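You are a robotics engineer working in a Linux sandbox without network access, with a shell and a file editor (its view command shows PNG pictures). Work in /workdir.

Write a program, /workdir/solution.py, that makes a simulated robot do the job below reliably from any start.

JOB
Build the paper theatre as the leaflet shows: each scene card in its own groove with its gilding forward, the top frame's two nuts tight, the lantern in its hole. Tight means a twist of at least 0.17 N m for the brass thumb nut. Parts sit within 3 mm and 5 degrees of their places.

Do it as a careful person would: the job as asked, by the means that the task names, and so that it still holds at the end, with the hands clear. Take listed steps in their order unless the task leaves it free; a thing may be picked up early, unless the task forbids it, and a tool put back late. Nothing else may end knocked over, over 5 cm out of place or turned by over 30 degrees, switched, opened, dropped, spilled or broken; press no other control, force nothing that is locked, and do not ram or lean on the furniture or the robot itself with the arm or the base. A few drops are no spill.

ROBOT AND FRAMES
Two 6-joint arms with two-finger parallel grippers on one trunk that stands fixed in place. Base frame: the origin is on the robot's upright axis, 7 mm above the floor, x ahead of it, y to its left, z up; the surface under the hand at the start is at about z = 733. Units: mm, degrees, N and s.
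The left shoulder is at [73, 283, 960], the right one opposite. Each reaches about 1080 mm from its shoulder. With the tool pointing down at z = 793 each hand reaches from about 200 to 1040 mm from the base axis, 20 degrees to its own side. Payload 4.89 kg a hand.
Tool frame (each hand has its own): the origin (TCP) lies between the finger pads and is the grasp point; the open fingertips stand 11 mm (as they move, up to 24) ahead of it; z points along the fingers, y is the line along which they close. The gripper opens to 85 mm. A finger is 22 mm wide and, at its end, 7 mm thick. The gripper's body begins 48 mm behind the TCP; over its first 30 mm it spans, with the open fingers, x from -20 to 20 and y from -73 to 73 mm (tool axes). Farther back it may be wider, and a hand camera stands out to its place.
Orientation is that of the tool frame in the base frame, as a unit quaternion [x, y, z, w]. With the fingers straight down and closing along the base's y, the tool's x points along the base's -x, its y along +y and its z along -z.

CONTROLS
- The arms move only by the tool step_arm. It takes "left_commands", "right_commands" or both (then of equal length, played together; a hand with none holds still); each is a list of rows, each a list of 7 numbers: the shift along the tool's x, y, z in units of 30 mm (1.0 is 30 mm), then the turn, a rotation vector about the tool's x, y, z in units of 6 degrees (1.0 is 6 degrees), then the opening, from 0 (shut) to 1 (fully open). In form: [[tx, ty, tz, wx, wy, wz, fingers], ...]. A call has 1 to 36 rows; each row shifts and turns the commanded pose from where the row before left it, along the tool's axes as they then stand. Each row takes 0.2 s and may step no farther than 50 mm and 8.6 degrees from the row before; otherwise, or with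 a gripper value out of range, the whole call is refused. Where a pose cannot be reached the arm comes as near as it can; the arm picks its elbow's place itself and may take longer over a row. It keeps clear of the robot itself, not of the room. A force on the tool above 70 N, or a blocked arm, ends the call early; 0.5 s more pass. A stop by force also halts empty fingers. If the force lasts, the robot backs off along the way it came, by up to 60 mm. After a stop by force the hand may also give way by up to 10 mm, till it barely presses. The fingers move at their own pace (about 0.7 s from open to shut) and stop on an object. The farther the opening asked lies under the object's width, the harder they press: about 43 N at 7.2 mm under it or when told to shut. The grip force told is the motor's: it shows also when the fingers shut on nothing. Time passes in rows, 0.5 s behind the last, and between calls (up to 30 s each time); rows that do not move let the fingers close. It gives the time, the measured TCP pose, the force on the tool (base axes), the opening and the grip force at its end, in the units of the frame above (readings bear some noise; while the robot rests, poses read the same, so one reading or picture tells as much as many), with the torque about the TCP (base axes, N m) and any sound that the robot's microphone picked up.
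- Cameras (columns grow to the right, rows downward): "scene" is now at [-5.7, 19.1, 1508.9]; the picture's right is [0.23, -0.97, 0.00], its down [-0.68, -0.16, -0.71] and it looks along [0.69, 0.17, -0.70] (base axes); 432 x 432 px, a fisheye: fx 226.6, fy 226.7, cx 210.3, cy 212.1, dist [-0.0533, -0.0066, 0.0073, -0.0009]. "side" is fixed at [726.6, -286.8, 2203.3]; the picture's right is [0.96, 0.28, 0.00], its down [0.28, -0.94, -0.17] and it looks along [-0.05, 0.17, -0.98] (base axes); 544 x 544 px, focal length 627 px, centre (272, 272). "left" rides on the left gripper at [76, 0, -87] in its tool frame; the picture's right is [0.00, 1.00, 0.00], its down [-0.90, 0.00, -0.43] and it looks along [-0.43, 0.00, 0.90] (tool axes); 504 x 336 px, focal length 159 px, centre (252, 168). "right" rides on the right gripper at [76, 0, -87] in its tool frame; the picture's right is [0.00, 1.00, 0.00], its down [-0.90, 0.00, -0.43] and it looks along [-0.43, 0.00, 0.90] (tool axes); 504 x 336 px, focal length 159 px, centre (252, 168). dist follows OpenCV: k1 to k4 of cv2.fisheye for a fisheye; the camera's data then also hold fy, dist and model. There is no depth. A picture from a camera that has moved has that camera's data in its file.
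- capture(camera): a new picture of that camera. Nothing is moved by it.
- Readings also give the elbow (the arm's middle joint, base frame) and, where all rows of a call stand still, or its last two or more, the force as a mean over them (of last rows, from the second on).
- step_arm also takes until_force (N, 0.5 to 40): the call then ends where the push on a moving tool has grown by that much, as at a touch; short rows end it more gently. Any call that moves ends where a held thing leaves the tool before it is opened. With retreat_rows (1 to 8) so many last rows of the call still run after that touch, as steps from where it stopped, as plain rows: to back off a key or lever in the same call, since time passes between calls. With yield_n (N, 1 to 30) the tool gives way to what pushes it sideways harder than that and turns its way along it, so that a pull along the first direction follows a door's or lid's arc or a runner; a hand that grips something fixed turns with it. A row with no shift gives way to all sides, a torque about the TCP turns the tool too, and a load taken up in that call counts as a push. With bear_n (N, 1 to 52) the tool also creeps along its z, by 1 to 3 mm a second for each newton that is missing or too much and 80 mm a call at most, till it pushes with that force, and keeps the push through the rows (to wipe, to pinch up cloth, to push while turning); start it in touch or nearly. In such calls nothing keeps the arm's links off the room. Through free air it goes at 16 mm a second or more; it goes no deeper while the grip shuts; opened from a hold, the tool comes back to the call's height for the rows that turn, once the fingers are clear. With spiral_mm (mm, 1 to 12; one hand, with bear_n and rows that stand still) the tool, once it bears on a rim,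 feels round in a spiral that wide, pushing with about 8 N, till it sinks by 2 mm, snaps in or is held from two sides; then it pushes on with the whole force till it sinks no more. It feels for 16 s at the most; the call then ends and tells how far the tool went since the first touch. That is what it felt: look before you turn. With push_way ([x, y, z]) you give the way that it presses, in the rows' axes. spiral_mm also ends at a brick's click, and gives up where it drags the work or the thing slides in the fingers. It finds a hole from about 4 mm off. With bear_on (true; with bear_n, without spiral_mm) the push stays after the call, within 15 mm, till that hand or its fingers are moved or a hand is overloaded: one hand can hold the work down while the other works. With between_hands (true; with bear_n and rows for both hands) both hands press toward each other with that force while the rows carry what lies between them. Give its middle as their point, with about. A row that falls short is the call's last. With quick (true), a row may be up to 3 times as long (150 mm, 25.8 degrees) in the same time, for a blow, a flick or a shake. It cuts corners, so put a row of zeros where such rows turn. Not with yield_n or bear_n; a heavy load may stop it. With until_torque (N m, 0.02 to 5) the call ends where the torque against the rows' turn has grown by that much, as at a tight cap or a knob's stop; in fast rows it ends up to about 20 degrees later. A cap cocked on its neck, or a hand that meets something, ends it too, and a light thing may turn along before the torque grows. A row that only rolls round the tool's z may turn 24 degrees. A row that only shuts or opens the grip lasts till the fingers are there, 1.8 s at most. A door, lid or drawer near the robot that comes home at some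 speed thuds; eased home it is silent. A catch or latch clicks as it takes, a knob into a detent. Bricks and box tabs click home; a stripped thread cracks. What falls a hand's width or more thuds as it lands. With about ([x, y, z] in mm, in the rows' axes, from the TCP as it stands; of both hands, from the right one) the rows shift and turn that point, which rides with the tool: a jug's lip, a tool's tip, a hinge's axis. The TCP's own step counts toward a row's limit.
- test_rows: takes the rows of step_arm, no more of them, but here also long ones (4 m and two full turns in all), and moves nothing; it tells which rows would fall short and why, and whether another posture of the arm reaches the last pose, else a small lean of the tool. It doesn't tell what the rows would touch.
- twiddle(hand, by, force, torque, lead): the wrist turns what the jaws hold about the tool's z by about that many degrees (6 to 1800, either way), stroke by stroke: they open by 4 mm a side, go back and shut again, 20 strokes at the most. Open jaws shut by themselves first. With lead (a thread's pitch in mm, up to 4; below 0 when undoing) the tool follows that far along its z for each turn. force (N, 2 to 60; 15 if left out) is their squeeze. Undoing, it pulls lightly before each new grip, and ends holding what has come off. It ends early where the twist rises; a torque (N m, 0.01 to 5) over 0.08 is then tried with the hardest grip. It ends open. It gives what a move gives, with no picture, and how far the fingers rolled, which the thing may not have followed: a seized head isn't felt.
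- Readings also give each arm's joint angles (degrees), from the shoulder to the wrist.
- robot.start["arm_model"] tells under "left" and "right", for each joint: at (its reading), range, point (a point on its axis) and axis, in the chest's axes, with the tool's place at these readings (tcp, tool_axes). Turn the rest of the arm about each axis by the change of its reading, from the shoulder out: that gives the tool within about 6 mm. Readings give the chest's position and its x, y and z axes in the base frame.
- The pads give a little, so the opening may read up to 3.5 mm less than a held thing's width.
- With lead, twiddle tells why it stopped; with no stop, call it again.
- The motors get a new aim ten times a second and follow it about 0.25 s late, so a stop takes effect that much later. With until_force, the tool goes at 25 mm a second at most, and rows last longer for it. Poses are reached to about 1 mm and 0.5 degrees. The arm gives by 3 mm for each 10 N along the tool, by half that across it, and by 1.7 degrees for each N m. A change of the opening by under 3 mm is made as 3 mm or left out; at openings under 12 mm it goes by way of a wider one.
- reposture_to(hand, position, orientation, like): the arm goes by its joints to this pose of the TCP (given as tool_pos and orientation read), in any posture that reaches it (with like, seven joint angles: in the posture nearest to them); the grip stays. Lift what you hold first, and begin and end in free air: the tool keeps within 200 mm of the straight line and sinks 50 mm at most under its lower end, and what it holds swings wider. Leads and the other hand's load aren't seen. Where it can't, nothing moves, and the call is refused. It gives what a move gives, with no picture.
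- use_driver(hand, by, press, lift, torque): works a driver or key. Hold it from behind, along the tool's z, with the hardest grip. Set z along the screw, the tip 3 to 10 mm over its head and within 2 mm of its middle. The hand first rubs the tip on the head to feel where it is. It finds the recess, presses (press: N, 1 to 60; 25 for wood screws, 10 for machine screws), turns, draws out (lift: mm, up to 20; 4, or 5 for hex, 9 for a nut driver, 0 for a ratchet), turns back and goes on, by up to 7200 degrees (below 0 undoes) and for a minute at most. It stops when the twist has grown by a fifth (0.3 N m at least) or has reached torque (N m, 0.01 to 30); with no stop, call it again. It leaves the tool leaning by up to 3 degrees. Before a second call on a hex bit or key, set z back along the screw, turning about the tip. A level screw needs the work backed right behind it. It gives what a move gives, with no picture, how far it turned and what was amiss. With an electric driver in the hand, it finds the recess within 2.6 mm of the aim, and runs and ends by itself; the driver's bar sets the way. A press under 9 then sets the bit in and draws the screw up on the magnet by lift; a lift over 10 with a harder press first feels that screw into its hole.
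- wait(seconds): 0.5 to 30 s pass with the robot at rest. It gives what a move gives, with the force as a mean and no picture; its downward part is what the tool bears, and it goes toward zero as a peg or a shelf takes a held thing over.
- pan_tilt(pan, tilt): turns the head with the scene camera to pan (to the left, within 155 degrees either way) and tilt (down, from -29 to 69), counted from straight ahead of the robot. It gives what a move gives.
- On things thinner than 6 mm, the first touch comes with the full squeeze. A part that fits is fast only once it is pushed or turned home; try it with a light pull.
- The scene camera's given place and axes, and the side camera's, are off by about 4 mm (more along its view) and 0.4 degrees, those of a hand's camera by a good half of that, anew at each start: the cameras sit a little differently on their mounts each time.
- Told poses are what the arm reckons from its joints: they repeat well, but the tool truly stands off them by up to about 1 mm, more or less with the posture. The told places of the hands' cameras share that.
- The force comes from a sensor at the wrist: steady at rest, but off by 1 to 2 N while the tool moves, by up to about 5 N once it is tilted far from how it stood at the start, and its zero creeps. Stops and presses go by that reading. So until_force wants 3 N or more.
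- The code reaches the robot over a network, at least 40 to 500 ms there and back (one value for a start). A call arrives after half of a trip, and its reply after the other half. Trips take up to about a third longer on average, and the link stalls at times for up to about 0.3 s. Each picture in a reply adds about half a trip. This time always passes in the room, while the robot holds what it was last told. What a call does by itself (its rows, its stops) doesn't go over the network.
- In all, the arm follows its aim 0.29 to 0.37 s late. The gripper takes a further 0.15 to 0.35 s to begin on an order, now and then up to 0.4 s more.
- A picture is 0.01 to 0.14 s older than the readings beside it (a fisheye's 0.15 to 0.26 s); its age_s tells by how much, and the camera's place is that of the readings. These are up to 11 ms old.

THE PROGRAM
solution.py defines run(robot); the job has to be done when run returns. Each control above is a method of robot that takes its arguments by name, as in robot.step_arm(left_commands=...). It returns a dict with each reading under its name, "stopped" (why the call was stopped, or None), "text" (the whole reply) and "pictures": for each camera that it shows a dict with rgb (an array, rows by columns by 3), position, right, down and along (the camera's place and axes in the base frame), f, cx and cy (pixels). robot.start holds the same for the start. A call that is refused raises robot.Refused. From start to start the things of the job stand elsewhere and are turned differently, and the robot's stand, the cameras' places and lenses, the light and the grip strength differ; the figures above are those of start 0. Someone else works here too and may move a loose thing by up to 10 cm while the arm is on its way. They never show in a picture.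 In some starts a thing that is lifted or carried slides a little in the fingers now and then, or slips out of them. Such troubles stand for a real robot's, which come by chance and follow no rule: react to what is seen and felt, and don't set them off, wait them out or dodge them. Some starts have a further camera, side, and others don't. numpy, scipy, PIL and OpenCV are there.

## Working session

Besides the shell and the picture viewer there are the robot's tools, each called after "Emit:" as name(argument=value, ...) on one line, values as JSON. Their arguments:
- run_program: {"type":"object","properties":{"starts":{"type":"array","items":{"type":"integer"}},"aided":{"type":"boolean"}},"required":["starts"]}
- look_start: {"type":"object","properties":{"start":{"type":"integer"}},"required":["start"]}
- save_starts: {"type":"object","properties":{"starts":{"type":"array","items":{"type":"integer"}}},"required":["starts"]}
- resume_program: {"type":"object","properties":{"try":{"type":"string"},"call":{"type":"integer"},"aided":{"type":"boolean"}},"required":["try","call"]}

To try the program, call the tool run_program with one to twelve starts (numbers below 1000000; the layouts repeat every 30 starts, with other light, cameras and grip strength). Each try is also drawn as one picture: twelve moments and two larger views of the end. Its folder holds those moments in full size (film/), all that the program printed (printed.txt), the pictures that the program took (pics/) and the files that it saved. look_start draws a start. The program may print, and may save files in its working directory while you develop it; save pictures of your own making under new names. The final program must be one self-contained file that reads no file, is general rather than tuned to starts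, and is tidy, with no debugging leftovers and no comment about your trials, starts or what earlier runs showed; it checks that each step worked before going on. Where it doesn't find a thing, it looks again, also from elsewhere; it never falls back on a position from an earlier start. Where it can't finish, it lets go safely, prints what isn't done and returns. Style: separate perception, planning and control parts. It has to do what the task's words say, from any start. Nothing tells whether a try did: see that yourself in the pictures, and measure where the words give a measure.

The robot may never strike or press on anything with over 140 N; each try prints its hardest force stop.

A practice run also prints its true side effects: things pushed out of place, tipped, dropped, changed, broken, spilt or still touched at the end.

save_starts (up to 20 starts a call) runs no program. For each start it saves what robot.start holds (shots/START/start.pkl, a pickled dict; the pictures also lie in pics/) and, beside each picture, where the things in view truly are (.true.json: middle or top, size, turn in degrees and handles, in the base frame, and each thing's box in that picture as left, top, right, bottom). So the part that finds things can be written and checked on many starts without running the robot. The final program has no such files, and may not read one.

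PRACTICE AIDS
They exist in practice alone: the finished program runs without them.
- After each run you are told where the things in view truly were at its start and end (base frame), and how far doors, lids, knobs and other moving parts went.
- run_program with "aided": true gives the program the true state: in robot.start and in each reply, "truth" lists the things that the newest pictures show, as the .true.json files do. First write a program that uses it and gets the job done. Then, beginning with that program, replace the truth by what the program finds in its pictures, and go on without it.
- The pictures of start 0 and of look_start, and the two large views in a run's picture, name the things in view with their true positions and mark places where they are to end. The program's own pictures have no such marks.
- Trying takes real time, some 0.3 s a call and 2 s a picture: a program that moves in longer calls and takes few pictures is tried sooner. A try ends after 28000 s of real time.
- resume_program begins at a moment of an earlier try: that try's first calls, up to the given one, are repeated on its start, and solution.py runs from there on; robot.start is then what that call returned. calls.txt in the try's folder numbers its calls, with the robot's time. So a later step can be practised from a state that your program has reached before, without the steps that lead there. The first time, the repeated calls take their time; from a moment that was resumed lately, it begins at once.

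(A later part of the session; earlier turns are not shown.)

```bash
cd /workdir && wc -l src/*.py dev.py && cat src/00_about.py src/10_geometry.py src/20_kit.py
```

```text
    6 src/00_about.py
  130 src/10_geometry.py
  256 src/20_kit.py
  584 src/30_vision.py
  249 src/40_planning.py
  145 src/50_control.py
  426 src/60_job.py
  152 dev.py
 1948 total
"""Builds the paper theatre in the leaflet's order: the two grooved walls, the seven scene cards
from the back to the front, the top frame, its two thumb nuts and the lantern.

The hand cameras find every part, and measure it again in the hand, by fitting its edges to the
pictures. Parts go in under a light force and are checked in their seats by sight or by touch.
"""
import itertools
import re
from dataclasses import dataclass, field, replace
from functools import cache

import cv2
import numpy as np
from numpy.linalg import inv, norm
from scipy.optimize import differential_evolution, linear_sum_assignment
from scipy.spatial.transform import Rotation

# ======================================================================================
# Geometry. Poses are 4 x 4 matrices; lengths are in mm, angles in degrees.
# ======================================================================================


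def unit(v):
    v = np.asarray(v, float)
    return v / np.maximum(norm(v, axis=-1, keepdims=True), 1e-9)


def pose_of(rotation, position):
    pose = np.eye(4)
    pose[:3, :3], pose[:3, 3] = rotation, position
    return pose


def shift(x=0.0, y=0.0, z=0.0):
    return pose_of(np.eye(3), (x, y, z))


def turn(x=0.0, y=0.0, z=0.0):
    """The pose that turns by this rotation vector."""
    return pose_of(cv2.Rodrigues(np.radians([x, y, z]))[0], 0)


def nudge(six):
    """The pose for a shift (first three numbers) and a rotation vector (last three)."""
    return shift(*six[:3]) @ turn(*six[3:])


def six_of(pose):
    return np.r_[pose[:3, 3], Rotation.from_matrix(pose[:3, :3]).as_rotvec(degrees=True)]


def apply(pose, points):
    return np.asarray(points, float) @ pose[:3, :3].T + pose[:3, 3]


def yaw_of(pose):
    return np.degrees(np.arctan2(pose[1, 0], pose[0, 0]))


def tilt_of(pose):
    return np.degrees(np.arccos(np.clip(abs(pose[2, 2]), 0, 1)))


def level(pose):
    return shift(*pose[:3, 3]) @ turn(z=yaw_of(pose))


def raised(pose, by):
    return shift(z=by) @ pose


def gap_between(a, b):
    """Distance and angle between two poses."""
    six = six_of(inv(a) @ b)
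    return norm(six[:3]), norm(six[3:])


def pointing_down(yaw=0.0, lean=0.0):
    """Tool axes with the fingers down. At yaw 0 the camera is on the -x side; lean swings
    the fingers away from the camera's side."""
    return turn(z=yaw) @ turn(y=180.0 - lean)


@dataclass
class Box:
    pose: np.ndarray
    half: np.ndarray

    @staticmethod
    def spanning(x, y, z):
        spans = np.array([x, y, z], float)
        return Box(shift(*spans.mean(1)), np.abs(spans[:, 1] - spans[:, 0]) / 2)

    def moved(self, pose):
        return Box(pose @ self.pose, self.half)

    def grown(self, by):
        return Box(self.pose, self.half + by)

    def distance(self, points):
        """Signed distance of points from the surface."""
        out = np.abs(apply(inv(self.pose), points)) - self.half
        return norm(np.maximum(out, 0), axis=-1) + np.minimum(out.max(-1), 0)

    def hides(self, eye, points):
        """Which points lie behind the box as seen from the eye."""
        back = inv(self.pose)
        start = apply(back, eye)
        way = apply(back, points) - start
        way = np.where(np.abs(way) < 1e-9, 1e-9, way)
        a, b = (-self.half - start) / way, (self.half - start) / way
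        enter, leave = np.minimum(a, b).max(-1), np.maximum(a, b).min(-1)
        return (enter < leave) & (leave > 0) & (enter < 1)

    def surface(self, spacing=8.0):
        axes = [np.linspace(-h, h, int(2 * h / spacing) + 2) for h in self.half]
        grid = np.stack(np.meshgrid(*axes), -1).reshape(-1, 3)
        return apply(self.pose, grid[(np.abs(grid) >= self.half - 1e-6).any(1)])


def slab(low, high):
    return Box.spanning((-2000, 2000), (-2000, 2000), (low, high))


def moved(boxes, pose):
    return [box.moved(pose) for box in boxes]


class Trouble(Exception):
    """A step did not work out."""


class Slipped(Trouble):
    """What the hand carried has left it."""


# ======================================================================================
# The kit and the hand. Each part's origin is the middle of its top. The plinth's x axis
# points to the back of the stage, its y axis to the left.
# ======================================================================================

PLINTH_HEIGHT = 18.0
STAGE_X = 16.0  # the middle of the walls, the studs and the middle groove
STUD_Y, STUD_TOP, STUD_RADIUS = 88.0, 110.0, 2.55
LANTERN_HOLE = (-71.1, 42.1)
WALL_Y, WALL_HEIGHT, WALL_TOP = 69.2, 96.0, 88.0
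GROOVE_PITCH, GROOVE_WIDTH = 16.0, 4.4
CARD_WIDTH, CARD_HEIGHT, CARD_THICKNESS = 134.0, 86.0, 3.0
FRAME_THICKNESS, FRAME_BAR = 9.0, 17.0
FRAME_TOP = WALL_TOP + FRAME_THICKNESS
NUT_HEIGHT, NUT_RADIUS = 14.0, 12.2
THREAD_PITCH, THREAD_TURNS = 1.0, 6.0  # from where a nut rests on its stud down to the frame
TIGHT = 0.18  # N m; the twist that a nut has to show, a little above the 0.17 that is asked for
TIGHTEST = 0.28  # N m; a tight nut is turned on up to this twist, or till the fingers slip
LANTERN_HEIGHT, LANTERN_PEG, LANTERN_RADIUS = 67.0, 7.0, 7.5
RACK_HEIGHT = 20.0
RACK_FLOOR = 5.0  # walls, cards and the lantern stand this far above the table

# The leaflet's order, from the back groove to the front one. Each card's colour is given
# as the logarithm of its red, green and blue against those of the plinth.
CARDS = {"sky": (0.14, 0.3, 0.64), "hill": (0.57, 0.37, 0.68), "town": (0.1, 0.64, 0.62),
         "forest": (0.28, 0.55, 0.09), "fence": (0.97, 0.58, 0.09), "curtain": (0.84, 0.09, 0.02),
         "arch": (1.14, 1.09, 0.93)}
# The width of the bars beside a card's window, and how far under its top they stand free.
SIDE_BARS = {"hill": (11, 19), "town": (11, 19), "forest": (11, 19), "fence": (11, 19),
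             "curtain": (19, 52), "arch": (11, 48)}
GLASS, PEWTER = (1.08, 0.95, 0.43), (0.65, 0.66, 0.62)  # the lantern's colours


def line(a, b, spacing=4.0, trim=1.5, bright=0):
    """Edge samples from a to b: point, direction, and the brighter side as seen from above
    (1 left, -1 right, 0 either)."""
    a, b = np.asarray(a, float), np.asarray(b, float)
    length, way = norm(b - a), unit(b - a)
    count = max(1, int((length - 2 * trim) / spacing) + 1)
    at = np.linspace(trim, length - trim, count) if count > 1 else np.array([length / 2])
    return np.c_[a + at[:, None] * way, np.tile(way, (count, 1)), np.full(count, bright)]


def circle(x, y, z, radius, count=20, bright=0):
    """Edge samples round a level circle; bright is 1 if the inside is the brighter side."""
    a = np.linspace(0, 2 * np.pi, count, endpoint=False)
    c, s, zero = np.cos(a), np.sin(a), np.zeros(count)
    return np.c_[x + radius * c, y + radius * s, z + zero, -s, c, zero, bright + zero]


def flanks(eye, low, high, spacing, x=0.0, y=0.0):
    """The two outlines of an upright rod or cone whose ends are given as (z, radius)."""
    across = np.cross(unit([eye[0] - x, eye[1] - y, 0]), [0, 0, 1])
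    return np.vstack([line(*(side * radius * across + (x, y, z) for z, radius in (low, high)),
                           spacing, 0) for side in (1, -1)])


def near_rim(eye, z, radius, count):
    """The part of a level circle that faces the eye."""
    rim = circle(0, 0, z, radius, count)
    return rim[unit(rim[:, :2]) @ unit(eye[:2]) > 0.6]


def rectangle(half_x, half_y, x=0.0, y=0.0):
    return [(x + half_x, y + half_y), (x - half_x, y + half_y),
            (x - half_x, y - half_y), (x + half_x, y - half_y)]


def prism(eye, corners, depth, spacing=4.0, trim=1.5, bright=0, foot=False, uprights=False):
    """Visible edges of an upright prism whose top (z = 0) has the material to the left of
    its corners. Top edges that a narrow side face would blur are left out."""
    corners = np.c_[corners, np.zeros(len(corners))]
    sides = list(zip(corners, np.roll(corners, -1, 0)))
    facing = [np.cross(unit(b - a), [0, 0, 1]) @ (eye - a) for a, b in sides]
    down, edges = np.array([0, 0, -depth]), [np.zeros((0, 7))]
    for i, (a, b) in enumerate(sides):
        width = facing[i] * depth / (eye[2] + depth) / max(eye[2], 1.0)
        if width < 0.002:
            edges.append(line(a, b, spacing, trim, bright))
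        elif width > 0.025 and not bright:
            edges.append(line(a, b, spacing, trim))
        if foot and facing[i] > 0:
            edges.append(line(a + down, b + down, spacing, trim))
        if uprights and (facing[i] > 0) != (facing[i - 1] > 0):
            edges.append(line(a, a + down, 2 * spacing, 4))
    return np.vstack(edges)


class Plinth:
    boxes = [Box.spanning((-86, 86), (-100, 100), (-PLINTH_HEIGHT, 0))] + [
        Box.spanning((STAGE_X - 2, STAGE_X + 2), (y - 2, y + 2), (0, STUD_TOP))
        for y in (STUD_Y, -STUD_Y)]

    @staticmethod
    def edges(eye):
        edges = [prism(eye, rectangle(86, 100), PLINTH_HEIGHT, 6, 8, bright=-1),
                 circle(*LANTERN_HOLE, 0, 9.5, bright=1)]
        for side in (1, -1):
            slot = rectangle(62.7, 7.6, STAGE_X, side * WALL_Y)
            edges += [line((*a, 0), (*b, 0), 6, 4, bright=-1)
                      for a, b in zip(slot, slot[1:] + slot[:1])]
            edges.append(flanks(eye, (8, STUD_RADIUS), (106, STUD_RADIUS), 5, STAGE_X, side * STUD_Y))
        return np.vstack(edges)


class Wall:
    """Its length lies along y; the grooves face -x."""
    boxes = [Box.spanning((-7, 7), (-62, 62), (-WALL_HEIGHT, 0))]
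    solid = [Box.spanning((-1, 7), (-62, 62), (-WALL_HEIGHT, 0))] + [
        Box.spanning((-7, 0), (y - 5.8, y + 5.8), (-WALL_HEIGHT, 0))
        for y in GROOVE_PITCH * np.arange(-3.5, 4)]

    @staticmethod
    def edges(eye):
        edges = [prism(eye, rectangle(7, 62), WALL_HEIGHT, 3, 2, foot=True, uprights=True)]
        half = GROOVE_WIDTH / 2
        grooves = GROOVE_PITCH * np.arange(-3, 4)
        to_groove = np.abs(edges[0][:, 1, None] - grooves).min(1)
        edges[0] = edges[0][(edges[0][:, 0] > -6.9) | (to_groove > half + 1.5)]
        for y in grooves:
            edges.append(line((-1, y - half, 0), (-1, y + half, 0), 4, 1.5))
            for side in (half, -half):
                edges.append(line((-7, y + side, 0), (-1, y + side, 0), 1.5, 2))
                if eye[0] < -40:
                    edges.append(line((-7, y + side, -5), (-7, y + side, -65), 12, 0))
        return np.vstack(edges)


class Card:
    """Its width lies along y; the gilding faces -x."""
    boxes = [Box.spanning((-1.5, 1.5), (-67, 67), (-CARD_HEIGHT, 0))]
    leeway = 1.0  # pixels; blur makes the thin top look wider

    @staticmethod
    def edges(eye):
        edges = prism(eye, rectangle(1.5, 67), CARD_HEIGHT, 3, 1.5, foot=True, uprights=True)
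        corners = np.abs(edges[:, 3]) > 0.5  # seen edge-on, only these tell how the card hangs
        return np.repeat(edges, 1 + corners * np.where(edges[:, 2] < 0, 5, 1), 0)


class Frame:
    boxes = [Box.spanning(x, y, (-FRAME_THICKNESS, 0)) for x, y in (
        ((-66, -49), (-99, 99)), ((49, 66), (-99, 99)),
        ((-66, 66), (56, 99)), ((-66, 66), (-99, -56)))]

    @staticmethod
    def edges(eye):
        return np.vstack([prism(eye, rectangle(66, 99), FRAME_THICKNESS, 4, 5, bright=1),
                          prism(eye, rectangle(49, 56)[::-1], FRAME_THICKNESS, 4, 4, bright=1),
                          circle(0, STUD_Y, 0, 3.5, 10, -1), circle(0, -STUD_Y, 0, 3.5, 10, -1)])


class Nut:
    boxes = [Box.spanning((-12.5, 12.5), (-12.5, 12.5), (-NUT_HEIGHT, 0))]
    solid = [Box.spanning((-8, 8), (-8, 8), (-NUT_HEIGHT, -1.5))]

    @staticmethod
    def edges(eye):
        edges = [circle(0, 0, -1.2, NUT_RADIUS, 32), circle(0, 0, 0, 2.7, 10, -1)]
        if norm(eye[:2]) > 0.4 * eye[2]:
            edges.append(near_rim(eye, -9.5, NUT_RADIUS, 24))
        return np.vstack(edges)


class Lantern:
    boxes = [Box.spanning((-7.5, 7.5), (-7.5, 7.5), (-LANTERN_HEIGHT, 0))]
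    solid = [Box.spanning((-6.6, 6.6), (-6.6, 6.6), (-6.5, -5)),
             Box.spanning((-5, 5), (-5, 5), (-21, -8)),
             Box.spanning((-2, 2), (-2, 2), (-58, -21))]

    @staticmethod
    def edges(eye):
        edges = [circle(0, 0, -7, LANTERN_RADIUS, 24), flanks(eye, (-47, 2.6), (-25, 2.6), 2.7)]
        if norm(eye[:2]) < 1.3 * eye[2]:
            return np.vstack([*edges, circle(0, 0, -60, LANTERN_RADIUS, 20)])
        rims = ((-19.8, 5), (-58, LANTERN_RADIUS), (-60, LANTERN_RADIUS), (-LANTERN_HEIGHT, 3))
        return np.vstack([*edges, *(near_rim(eye, z, radius, 20) for z, radius in rims),
                          flanks(eye, (-19, 5), (-9, 6.6), 2), flanks(eye, (-66, 3), (-63, 3), 1.5),
                          flanks(eye, (-60, LANTERN_RADIUS), (-58, LANTERN_RADIUS), 1)])


class Leaflet:
    """It leans back, towards +x; its origin is the middle of its lower edge."""
    SHEET = turn(y=-63) @ shift(148.5)
    boxes = [Box.spanning((-148.5, 148.5), (-210, 210), (-3, 0)).moved(SHEET)]

    @classmethod
    def edges(cls, eye):
        corners = apply(cls.SHEET, np.c_[rectangle(148.5, 210), np.zeros(4)])
        return np.vstack([line(a, b, 8, 5, 1) for a, b in zip(corners, np.roll(corners, -1, 0))])


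SHAPES = {**dict.fromkeys(CARDS, Card), "wall": Wall, "leaflet": Leaflet, "frame": Frame,
          "lantern": Lantern, "nut": Nut}
KIT = [*SHAPES, "wall", "nut"]


class Group:
    """Several shapes that stand fixed against each other, as (shape, pose). Cards have play in
    their grooves, so they only hide edges and add none."""

    def __init__(self, members):
        self.members = list(members)
        self.boxes = [box.moved(pose) for shape, pose in self.members for box in shape.boxes]
        self.solid = [box.moved(pose) for shape, pose in self.members
                      for box in getattr(shape, "solid", shape.boxes)]

    def edges(self, eye):
        edges = [(shape.edges(apply(inv(pose), eye)), pose)
                 for shape, pose in self.members if shape is not Card]
        return np.vstack([np.c_[apply(pose, own[:, :3]), own[:, 3:6] @ pose[:3, :3].T, own[:, 6]]
                          for own, pose in edges])


class OpenHand:
    """The outline of the open gripper as its own camera sees it, in the tool frame."""
    boxes = []
    LINES = (((10.8, 42.6, 7.6), (11.1, 47.4, 7.4), 2), ((7.8, 42.0, 9.2), (-6.2, 43.5, 12.7), 3),
             ((-11.5, 43.15, 4.8), (-11.7, 43.2, -22.45), 3),
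             ((17.87, 30.4, -48.03), (17.54, 21.47, -58.45), 1.4),
             ((10.98, 8.69, -48.87), (10.87, 14.66, -48.81), 1.4),
             ((11.35, 2.02, -50.64), (11.37, 6.75, -49.37), 1.4),
             ((12.46, 73.24, -41.81), (11.72, 71.06, -64.92), 1.7),
             ((18.61, 37.87, -56.92), (18.57, 29.25, -67.08), 1.8),
             ((7.76, 55.0, 1.6), (7.42, 55.53, -20.1), 4))
    BRIGHT = (1, -1, -1, -1, 1, 1, 1, 1, 1)

    @classmethod
    def edges(cls, eye):
        half = np.vstack([line(a, b, spacing, 0, bright)
                          for (a, b, spacing), bright in zip(cls.LINES, cls.BRIGHT)])
        return np.vstack([half, half * [1, -1, 1, 1, -1, 1, -1]])


def tip_reach(opening):
    """How far the fingertips stand ahead of the TCP; the fingers swing on parallel links."""
    return np.sqrt(57.15 ** 2 - (opening / 2 - 5.5) ** 2) - 32.5


def finger_boxes(opening):
    """The gripper's moving parts and palm in the tool frame."""
    tip, y = tip_reach(opening), opening / 2
    boxes = [Box.spanning((-20, 20), (-38, 38), (-90, -48))]
    for s in (1, -1):
        boxes += [Box.spanning((-11, 11), (s * y, s * (y + 7)), (tip - 38, tip)),
                  Box.spanning((-8, 8), (s * y, s * (y + 14)), (tip - 38, tip - 6)),
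                  Box.spanning((-20, 20), (s * min(y + 1, 20), s * (y + 33)), (-60, tip - 38)),
                  Box.spanning((-14, 14), (0, s * min(y + 50, 74)), (-90, tip - 58))]
    return boxes


CAMERA_MOUNT = shift(75.5, 0, -87) @ turn(y=-25.5) @ turn(z=90)
WRIST_BOXES = [Box.spanning((-38, 38), (-38, 38), (-250, -78)),
               Box.spanning((30, 98), (-25, 25), (-120, -76))]
```

```bash
cd /workdir && cat src/60_job.py
```

```text
# ======================================================================================
# The job
# ======================================================================================

LOOKOUTS = [(x, y) for x in (-60, 130) for y in (0, 240, -240, 460, -460)]
FARTHEST_LOOK = 200.0  # behind this, the hand would come near the leaflet
# Shifts of the aim, try by try, for a part that does not go in.
NUDGES = ((0, 0), (0, 0), (0.7, 0), (-0.7, 0), (0, 1), (0, -1), (0, 2.2), (0, -2.2))


class Job:
    def __init__(self, robot):
        readings = dict(robot.start)
        self.arms = [Arm(robot, readings, side) for side in ("right", "left")]
        self.scene = None

    # ---- getting about ----

    def park(self, arm):
        spot_aside = shift(430, arm.sign * 520, self.scene.plinth[2, 3] + 300) @ pointing_down()
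        if gap_between(arm.pose, spot_aside)[0] > 20:
            arm.move(*route(self.scene, arm.pose, spot_aside, arm.load))

    def other(self, arm):
        return self.arms[arm is self.arms[0]]

    def travel(self, arm, goal):
        """Take one hand to a pose, with the other out of its way. The lantern, which would
        roll far, is carried low."""
        self.park(self.other(arm))
        arm.move(*route(self.scene, arm.pose, goal, arm.load, low=arm.carries(Lantern)))

    def look_from(self, arm, x, y, z, lean=0.0):
        """A picture with the TCP as near to this place over the plinth as the arm reaches."""
        self.travel(arm, within_reach(arm, self.scene.plinth @ shift(x, y, z) @ pointing_down(0, lean)))
        return arm.look()

    def arm_for(self, x, y, z, rather):
        """The arm that reaches this place over the plinth; if both or neither do, the one given."""
        place = self.scene.plinth @ shift(x, y, z) @ pointing_down()
        return max((rather, *self.arms), key=lambda arm: arm.kinematics.slack(place) > 10)

    def withdraw(self):
        """Put back what is still held and take both hands out of the way."""
        for arm in self.arms:
            if arm.hold:
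                self.set_down(arm)
            elif arm.asked_opening < GRIPS[Card].release:
                arm.grip(GRIPS[Card].release)
        for arm in self.arms:
            self.park(arm)

    # ---- finding things ----

    def find_plinth(self):
        table = shift(z=735)
        for lookout in (None, (650, -60), (500, 200), (500, -300)):
            for arm in self.arms:
                home = arm.pose
                if lookout:
                    arm.move(shift(*lookout, 1080) @ pointing_down())
                view = arm.look()
                arm.mount = view.mount = calibrate_mount([view])
                arm.move(home)
                for fit in spot([view], UPRIGHT[Plinth], table):
                    return level(fit.pose)
        raise Trouble("the plinth was not found")

    def survey(self):
        for arm in self.arms:
            arm.grip(FULL_OPENING)
        scene = self.scene = Scene(self.find_plinth())
        for arm in self.arms:
            views = [self.look_from(arm, x, arm.sign * y, z)
                     for x, y, z in ((20, 60, 190), (-100, 235, 150), (-20, 235, 155), (50, 235, 150))]
            arm.mount = calibrate_mount(views)
            for view in views:
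                view.mount = arm.mount
            arm.roll, plinth = calibrate_roll(views, scene.plinth)
            for view in views:
                view.tool = view.tool @ turn(z=arm.roll)
            arm.grey = colour_at(views, apply(plinth, line((-40, 0, 0), (60, 0, 0), 8)[:, :3]))
            for view in views:
                view.grey = arm.grey
            scene.plinth = level(plinth)
            scene.note(views, Wall)
            scene.note(views, Card, rows=[wall.pose[:3, 3] for wall in scene.known("wall")])
            if not scene.known("leaflet"):
                scene.note([self.look_from(arm, 0, arm.sign * 40, 190, 25)], Leaflet)
            for shape in (Frame, Lantern, Nut):
                scene.note(views, shape)
        scene.note_slots()

    def locate(self, kind, near):
        """The loose thing of a kind that is nearest to a pose. If that is in doubt or unknown,
        looks where it was last or is glimpsed, and then all round."""
        scene, visited = self.scene, []
        hints = scene.known(kind, near)
        if hints and hints[0].merit > GLIMPSED:
            return hints[0]
        last = hints[0].pose if hints else near
        lookouts = sorted(LOOKOUTS, key=lambda place: gap_between(scene.plinth @ shift(*place), last)[0])
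        for _ in range(len(LOOKOUTS) + 4):
            places = [(inv(scene.plinth) @ hint.pose)[:2, 3] for hint in hints] + lookouts
            places = [place for place in places if all(norm(place - seen) > 40 for seen in visited)]
            if not places:
                break
            visited.append(np.array(places[0]))
            views = self.look_round(*places[0])
            scene.note(views, SHAPES[kind])
            scene.note_fallen(views, kind, last)
            hints = scene.known(kind, near)
            for thing in hints:
                if thing.fallen and norm((inv(scene.plinth) @ thing.pose)[:2, 3] - visited[-1]) > 90:
                    thing.merit = GLIMPSED
                if thing.merit > GLIMPSED:
                    return thing
        raise Trouble("the part was not found")

    def look_round(self, x, y):
        """Pictures of a place of the plinth's frame from three sides."""
        arm = self.arm_for(x + 60, y, 190, rather=self.arms[int(y > 0)])
        arm.grip(FULL_OPENING)
        return [self.look_from(arm, min(x + dx, FARTHEST_LOOK), y + dy, z)
                for dx, dy, z in ((-20, 0, 190), (20, 45, 160), (75, -45, 150))]

    # ---- picking up and setting down ----

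    @staticmethod
    def close_on(thing, plan, goal):
        """Close the fingers on a thing at a pose of the tool; False if they did not get it."""
        arm, grip, opening = plan.arm, plan.grip, plan.arm.asked_opening
        way = goal[:3, 2] if thing.fallen else np.array([0, 0, -1])
        near = shift(*-way * (min(grip.depth, 20) + 8)) @ goal
        arm.move(near)
        arm.settle(near, 0.6)
        if not arm.lower(goal[2, 3], 5, 2.5, way) or arm.pose[2, 3] < goal[2, 3] + 2:
            arm.grip(0)
            if grip.fits(arm.opening):
                off = six_of(inv(arm.pose) @ goal)
                picked = shift(off[0], 0, off[2]) @ inv(plan.grasp)
                arm.hold = Hold(thing, grip, picked, picked)
                return True
            arm.grip(opening)
        arm.move(near, raised(near, 20))
        return False

    def take(self, thing, plan, goal):
        """Grip a thing and lift it; False if that failed."""
        if self.close_on(thing, plan, goal):
            plan.arm.move(raised(plan.arm.pose, plan.grip.lift), stride=6)
        return plan.arm.hold is not None

    def pick(self, thing, plan):
        """Look at a loose thing from close by and take it; False if that failed."""
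        arm = plan.arm
        arm.grip(plan.grip.opening)
        self.travel(arm, raised(thing.stance @ plan.grasp, 45))
        there = self.scene.confirm(arm.look(), thing) or thing.shape is Card
        self.scene.loose.remove(thing)
        if not there or not self.take(thing, plan, thing.stance @ plan.grasp):
            return False
        if thing.shape in (Frame, Nut) and not self.check_hold(arm, arm.look()):
            self.set_down(arm)  # it was shifted after the look
        return arm.hold is not None

    @staticmethod
    def check_hold(arm, view):
        """See how the held part lies in the fingers now; False if it is not seen there."""
        hold = arm.hold
        if not hold.grip.fits(arm.opening):
            raise Slipped(f"the part slipped out of the {arm.side} hand")
        measured = measure_in_hand(view, hold.thing.shape, hold.picked, hold.grip.slides)
        if measured is not None:
            hold.measured = measured
        return measured is not None

    @staticmethod
    def let_go(arm, away=(0, 0, 30)):
        arm.grip(arm.hold.grip.release)
        arm.hold = None
        arm.move(shift(*away) @ arm.pose, stride=8)

    def set_down(self, arm, place=None):
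        """Set the held thing down, by default where it came from."""
        hold = arm.hold
        hold.thing.pose = place = self.scene.resting_place(hold.thing) if place is None else place
        self.travel(arm, raised(place @ inv(hold.measured), 45))
        self.check_hold(arm, arm.look())
        for dx in (0, 0.8, -0.8, 1.6, -1.6, 2.4, -2.4):  # feeling for the rack's slot
            goal = place @ shift(dx) @ inv(hold.measured)
            arm.settle(raised(goal, 25))
            arm.sink(goal[2, 3] - 3)
            if arm.pose[2, 3] < goal[2, 3] + 8:
                break
        self.let_go(arm)

    def hand_over(self, first, second):
        """Hold a part that was picked up lying upright, and take it by its top with the other
        hand; False if that failed and it was laid down again."""
        giver, taker, thing = first.arm, second.arm, first.arm.hold.thing
        self.travel(giver, self.scene.plinth @ first.seat @ first.grasp)
        self.check_hold(giver, giver.look())
        upright = Thing(thing.kind, giver.pose @ giver.hold.measured)
        taker.grip(second.grip.opening)
        taker.move(*route(self.scene, taker.pose, raised(upright.pose @ second.grasp, 45), []))
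        if not self.close_on(upright, second, upright.pose @ second.grasp):
            self.set_down(giver, thing.pose)
            return False
        taker.hold.thing, thing.fallen = thing, ()
        self.let_go(giver, -60 * giver.pose[:3, 2])
        return True

    def fetch(self, thing, seats):
        """Get a thing into a hand that can put it in one of seats(grasp), and tell that hand's
        plan; None if the thing has to be looked for again."""
        scene = self.scene
        if plan := plan_transfer(self.arms, scene, thing, seating_grips(thing), seats):
            if thing.shape is Frame:  # in the hand, it will hide the theatre
                self.travel(plan.arm, raised(scene.plinth @ plan.seat @ plan.grasp, 45))
                scene.update_plinth(plan.arm.look())
            return plan if self.pick(thing, plan) else None
        if plans := plan_hand_over(self.arms, scene, thing, seats):
            return plans[1] if self.pick(thing, plans[0]) and self.hand_over(*plans) else None
        if thing.shape is Nut and (plan := plan_shifting(self.arms, scene, thing)):
            if self.pick(thing, plan):
                self.set_down(plan.arm, scene.plinth @ plan.seat)
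            return None
        raise Trouble("the part cannot be reached")

    # ---- putting in ----

    def line_up(self, arm, seat, entry, aside):
        """Bring the held part over its seat, a little above where it enters, and tell the tool's
        pose that seats it. The first look is from aside, where the part hides less of the theatre."""
        scene, hold = self.scene, arm.hold

        def above(pose):
            return raised(pose, 30) if arm.carries(Lantern) else cruising(pose, scene.plinth, arm.load)

        self.travel(arm, above(scene.plinth @ shift(y=aside) @ seat @ inv(hold.measured)))
        view = arm.look()
        self.check_hold(arm, view)
        scene.update_plinth(view, moved(arm.load, view.tool))
        goal = scene.plinth @ seat @ inv(hold.measured)
        arm.move(above(goal), raised(goal, entry + 13), stride=15)
        view = arm.look()
        if hold.thing.shape not in (Wall, Card):  # their edges now mingle with the theatre's
            self.check_hold(arm, view)
        scene.update_plinth(view, moved(arm.load, view.tool))
        return scene.plinth @ seat @ inv(hold.measured)

    def insert(self, arm, seat, entry, aside):
        """Lower the held part into its seat, which it enters so far above; False if it won't go."""
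        shape = arm.hold.thing.shape
        for attempt, (dx, dy) in enumerate(NUDGES):
            goal = self.line_up(arm, seat, entry, aside)
            goal = shift(*self.scene.plinth[:3, :3] @ (dx, dy, 0)) @ goal
            as_picked = (self.scene.plinth @ seat @ inv(arm.hold.picked))[2, 3]
            goal[2, 3] = seated = max(goal[2, 3], as_picked)
            arm.settle(raised(goal, entry + 8))
            if arm.sink(seated + max(entry - 7, 2)):
                if attempt == 0 or shape not in (Nut, Lantern):
                    continue
                arm.bear(8, spiral_mm=4)
                if norm((arm.pose - goal)[:2, 3]) > 3.5:  # the part has tipped over, not sunk in
                    continue
            if not arm.sink(seated + 9, 6, 4.0):
                arm.sink(as_picked + arm.hold.grip.short)
            if arm.pose[2, 3] < seated + (12 if shape is Card else 3.5):
                return True
        return False

    def feel_top(self, arm, seat):
        """Press lightly on a part with shut fingers; tells how far above its seat its top is."""
        top = apply(self.scene.plinth @ seat, (0, 0, tip_reach(0)))
        touch = shift(*top) @ pointing_down(heading(arm.pose))
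        arm.grip(0)
        if arm.opening > 1.5:
            raise Trouble("the part sticks up out of its place")
        arm.move(raised(touch, 16), stride=15)
        for _ in range(4):
            arm.lower(top[2] - 3.5, 3)
            height = arm.pose[2, 3] - top[2]
            if height < 1.5:
                break
        arm.move(raised(touch, 30), stride=15)
        return height

    def check_seated(self, arm, kind, seat):
        """The pose in which a part stands in the theatre; None if it is not in its seat."""
        if SHAPES[kind] is Card:
            return seat if abs(self.feel_top(arm, seat)) < 2.5 else None
        x, y = seat[:2, 3]
        for dx, dy, z in ((30, -0.4 * y, 160), (0, 0, 190), (-30, -0.7 * y, 160)):
            arm = self.arm_for(x + dx, y + dy, z, rather=arm)
            pose = self.scene.inspect(self.look_from(arm, x + dx, y + dy, z), kind, seat)
            if pose is not None and (np.abs(pose[:3, 3] - seat[:3, 3]) < (2, 2, 3)).all():
                return shift(*pose[:2, 3], seat[2, 3]) @ turn(z=yaw_of(pose))
        return None

    def put_in(self, plan, entry, aside):
        """Seat the held part and let go of it; if it then sits wrong, take it again and start over.
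        False if it would not go in and was put back."""
        arm, thing = plan.arm, plan.arm.hold.thing
        for _ in range(4):
            if not self.insert(arm, plan.seat, entry, aside):
                self.set_down(arm)
                return False
            released = arm.pose
            self.let_go(arm)
            pose = self.check_seated(arm, thing.kind, plan.seat)
            if pose is not None:
                self.scene.built.append(Thing(thing.kind, pose))
                return True
            arm.grip(plan.grip.release)
            self.travel(arm, raised(released, 45))
            if not self.take(thing, plan, released):
                break
        raise Trouble("the part does not sit in its place")

    def fit(self, kind, seats, entry, aside):
        """Fetch a part and put it in one of seats(grasp), which it enters so far above.
        aside(plan) tells where to look from before."""
        scene = self.scene
        for _ in range(8):
            thing = self.locate(kind, scene.plinth @ seats(np.eye(4))[0])
            try:
                plan = self.fetch(thing, seats)
                if plan and self.put_in(plan, entry, aside(plan)):
                    return
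            except Slipped:
                for arm in self.arms:
                    if arm.hold:
                        thing.pose[:2, 3] = (arm.pose @ arm.hold.measured)[:2, 3]
                        arm.hold = None
            scene.doubt(thing)
        raise Trouble("the part could not be put in")

    def fit_wall(self, side):
        seat = shift(STAGE_X, side * WALL_Y, WALL_TOP) @ turn(z=90 * side)
        self.fit("wall", lambda grasp: [seat], WALL_HEIGHT - WALL_TOP, lambda plan: -25 * side)

    def fit_card(self, name):
        x = GROOVE_PITCH * (3 - list(CARDS).index(name))
        walls = [part.pose for part in self.scene.built if part.shape is Wall]
        right, left = sorted((apply(wall, (-1, -x * np.sign(wall[1, 3]), 0)) for wall in walls), key=lambda end: end[1])
        yaw = np.degrees(np.arctan2(right[0] - left[0], left[1] - right[1]))
        seat = shift(*(left + right)[:2] / 2, CARD_HEIGHT) @ turn(z=yaw)
        self.fit(name, lambda grasp: [seat], WALL_TOP, lambda plan: -25 * np.sign(plan.grasp[1, 0]))

    def fit_frame(self):
        seats = [shift(STAGE_X, 0, FRAME_TOP) @ turn(z=yaw) for yaw in (0, 180)]
        self.fit("frame", lambda grasp: seats, STUD_TOP - WALL_TOP, lambda plan: 0)

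    def fit_nut(self, side):
        top = FRAME_TOP + THREAD_TURNS * THREAD_PITCH + NUT_HEIGHT
        self.fit("nut", facing_robot([shift(STAGE_X, side * STUD_Y, top)]),
                 STUD_TOP + NUT_HEIGHT - top, lambda plan: -25 * side)

    def fit_lantern(self):
        seat = shift(*LANTERN_HOLE, LANTERN_HEIGHT - LANTERN_PEG)
        self.fit("lantern", facing_robot([seat]), LANTERN_PEG, lambda plan: -25)

    # ---- the nuts ----

    def screw(self, nut, turns, squeeze):
        """Screw a nut down by so many turns, or till it is tight; tells whether it is."""
        scene, lowest = self.scene, FRAME_TOP + NUT_HEIGHT
        arm, pose = plan_screwing(self.arms, scene.plinth @ nut.pose)
        arm.grip(GRIPS[Nut].opening)
        self.travel(arm, raised(pose, 35))
        scene.update_plinth(arm.look())
        pose = shift(*apply(scene.plinth, nut.pose[:3, 3])[:2] - pose[:2, 3], 0) @ pose
        arm.settle(raised(pose, 15), 0.6)
        wrist, offset, tight = arm.wrist, pose[2, 3] - nut.pose[2, 3], False
        for left in range(360 * turns, 0, -720):
            arm.move(pose_of(arm.pose[:3, :3], (*pose[:2, 3], offset + nut.pose[2, 3])), stride=6)
            rolled, twist = arm.twiddle(min(left, 720), TIGHT, squeeze)
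            nut.pose[2, 3] = max(lowest, nut.pose[2, 3] - THREAD_PITCH * rolled / 360)
            if twist >= TIGHT:
                nut.pose[2, 3], tight = lowest, True
                arm.twiddle(90, TIGHTEST, HARD_SQUEEZE)
                break
        arm.move(raised(arm.pose, 30), stride=10)
        arm.unwind(wrist)
        return tight

    def tighten_nuts(self):
        """The studs stand outside the walls, so that one nut alone would lever the frame up.
        Both are run down to a turn short, and then tightened in turn, twice over."""
        first, second = (part for part in self.scene.built if part.shape is Nut)
        for nut in (first, second):
            self.screw(nut, int(THREAD_TURNS) - 1, LIGHT_SQUEEZE)
        tight = {}
        for count, nut in enumerate((second, first) * 3, 1):
            tight[nut] = self.screw(nut, 5, HARD_SQUEEZE)
            if count >= 4 and all(tight.values()):
                return
        raise Trouble("a nut turns without getting tight")


def run(robot):
    job = Job(robot)
    steps = [("finding the parts", job.survey),
             ("the left wall", job.fit_wall, 1),
             ("the right wall", job.fit_wall, -1),
             *((f"the {name} card", job.fit_card, name) for name in CARDS),
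             ("the top frame", job.fit_frame),
             ("the right nut", job.fit_nut, -1),
             ("the left nut", job.fit_nut, 1),
             ("tightening the nuts", job.tighten_nuts),
             ("the lantern", job.fit_lantern)]
    for done, (title, step, *arguments) in enumerate(steps):
        try:
            step(*arguments)
        except (Trouble, robot.Refused) as trouble:
            print(f"Stopped at {title}: {trouble}.")
            print(f"Not done: {', '.join(title for title, *_ in steps[done:])}.")
            break
    else:
        print("The theatre is built.")
    try:
        job.withdraw()
    except (Trouble, robot.Refused) as trouble:
        print(f"The hands could not be cleared: {trouble}.")
```

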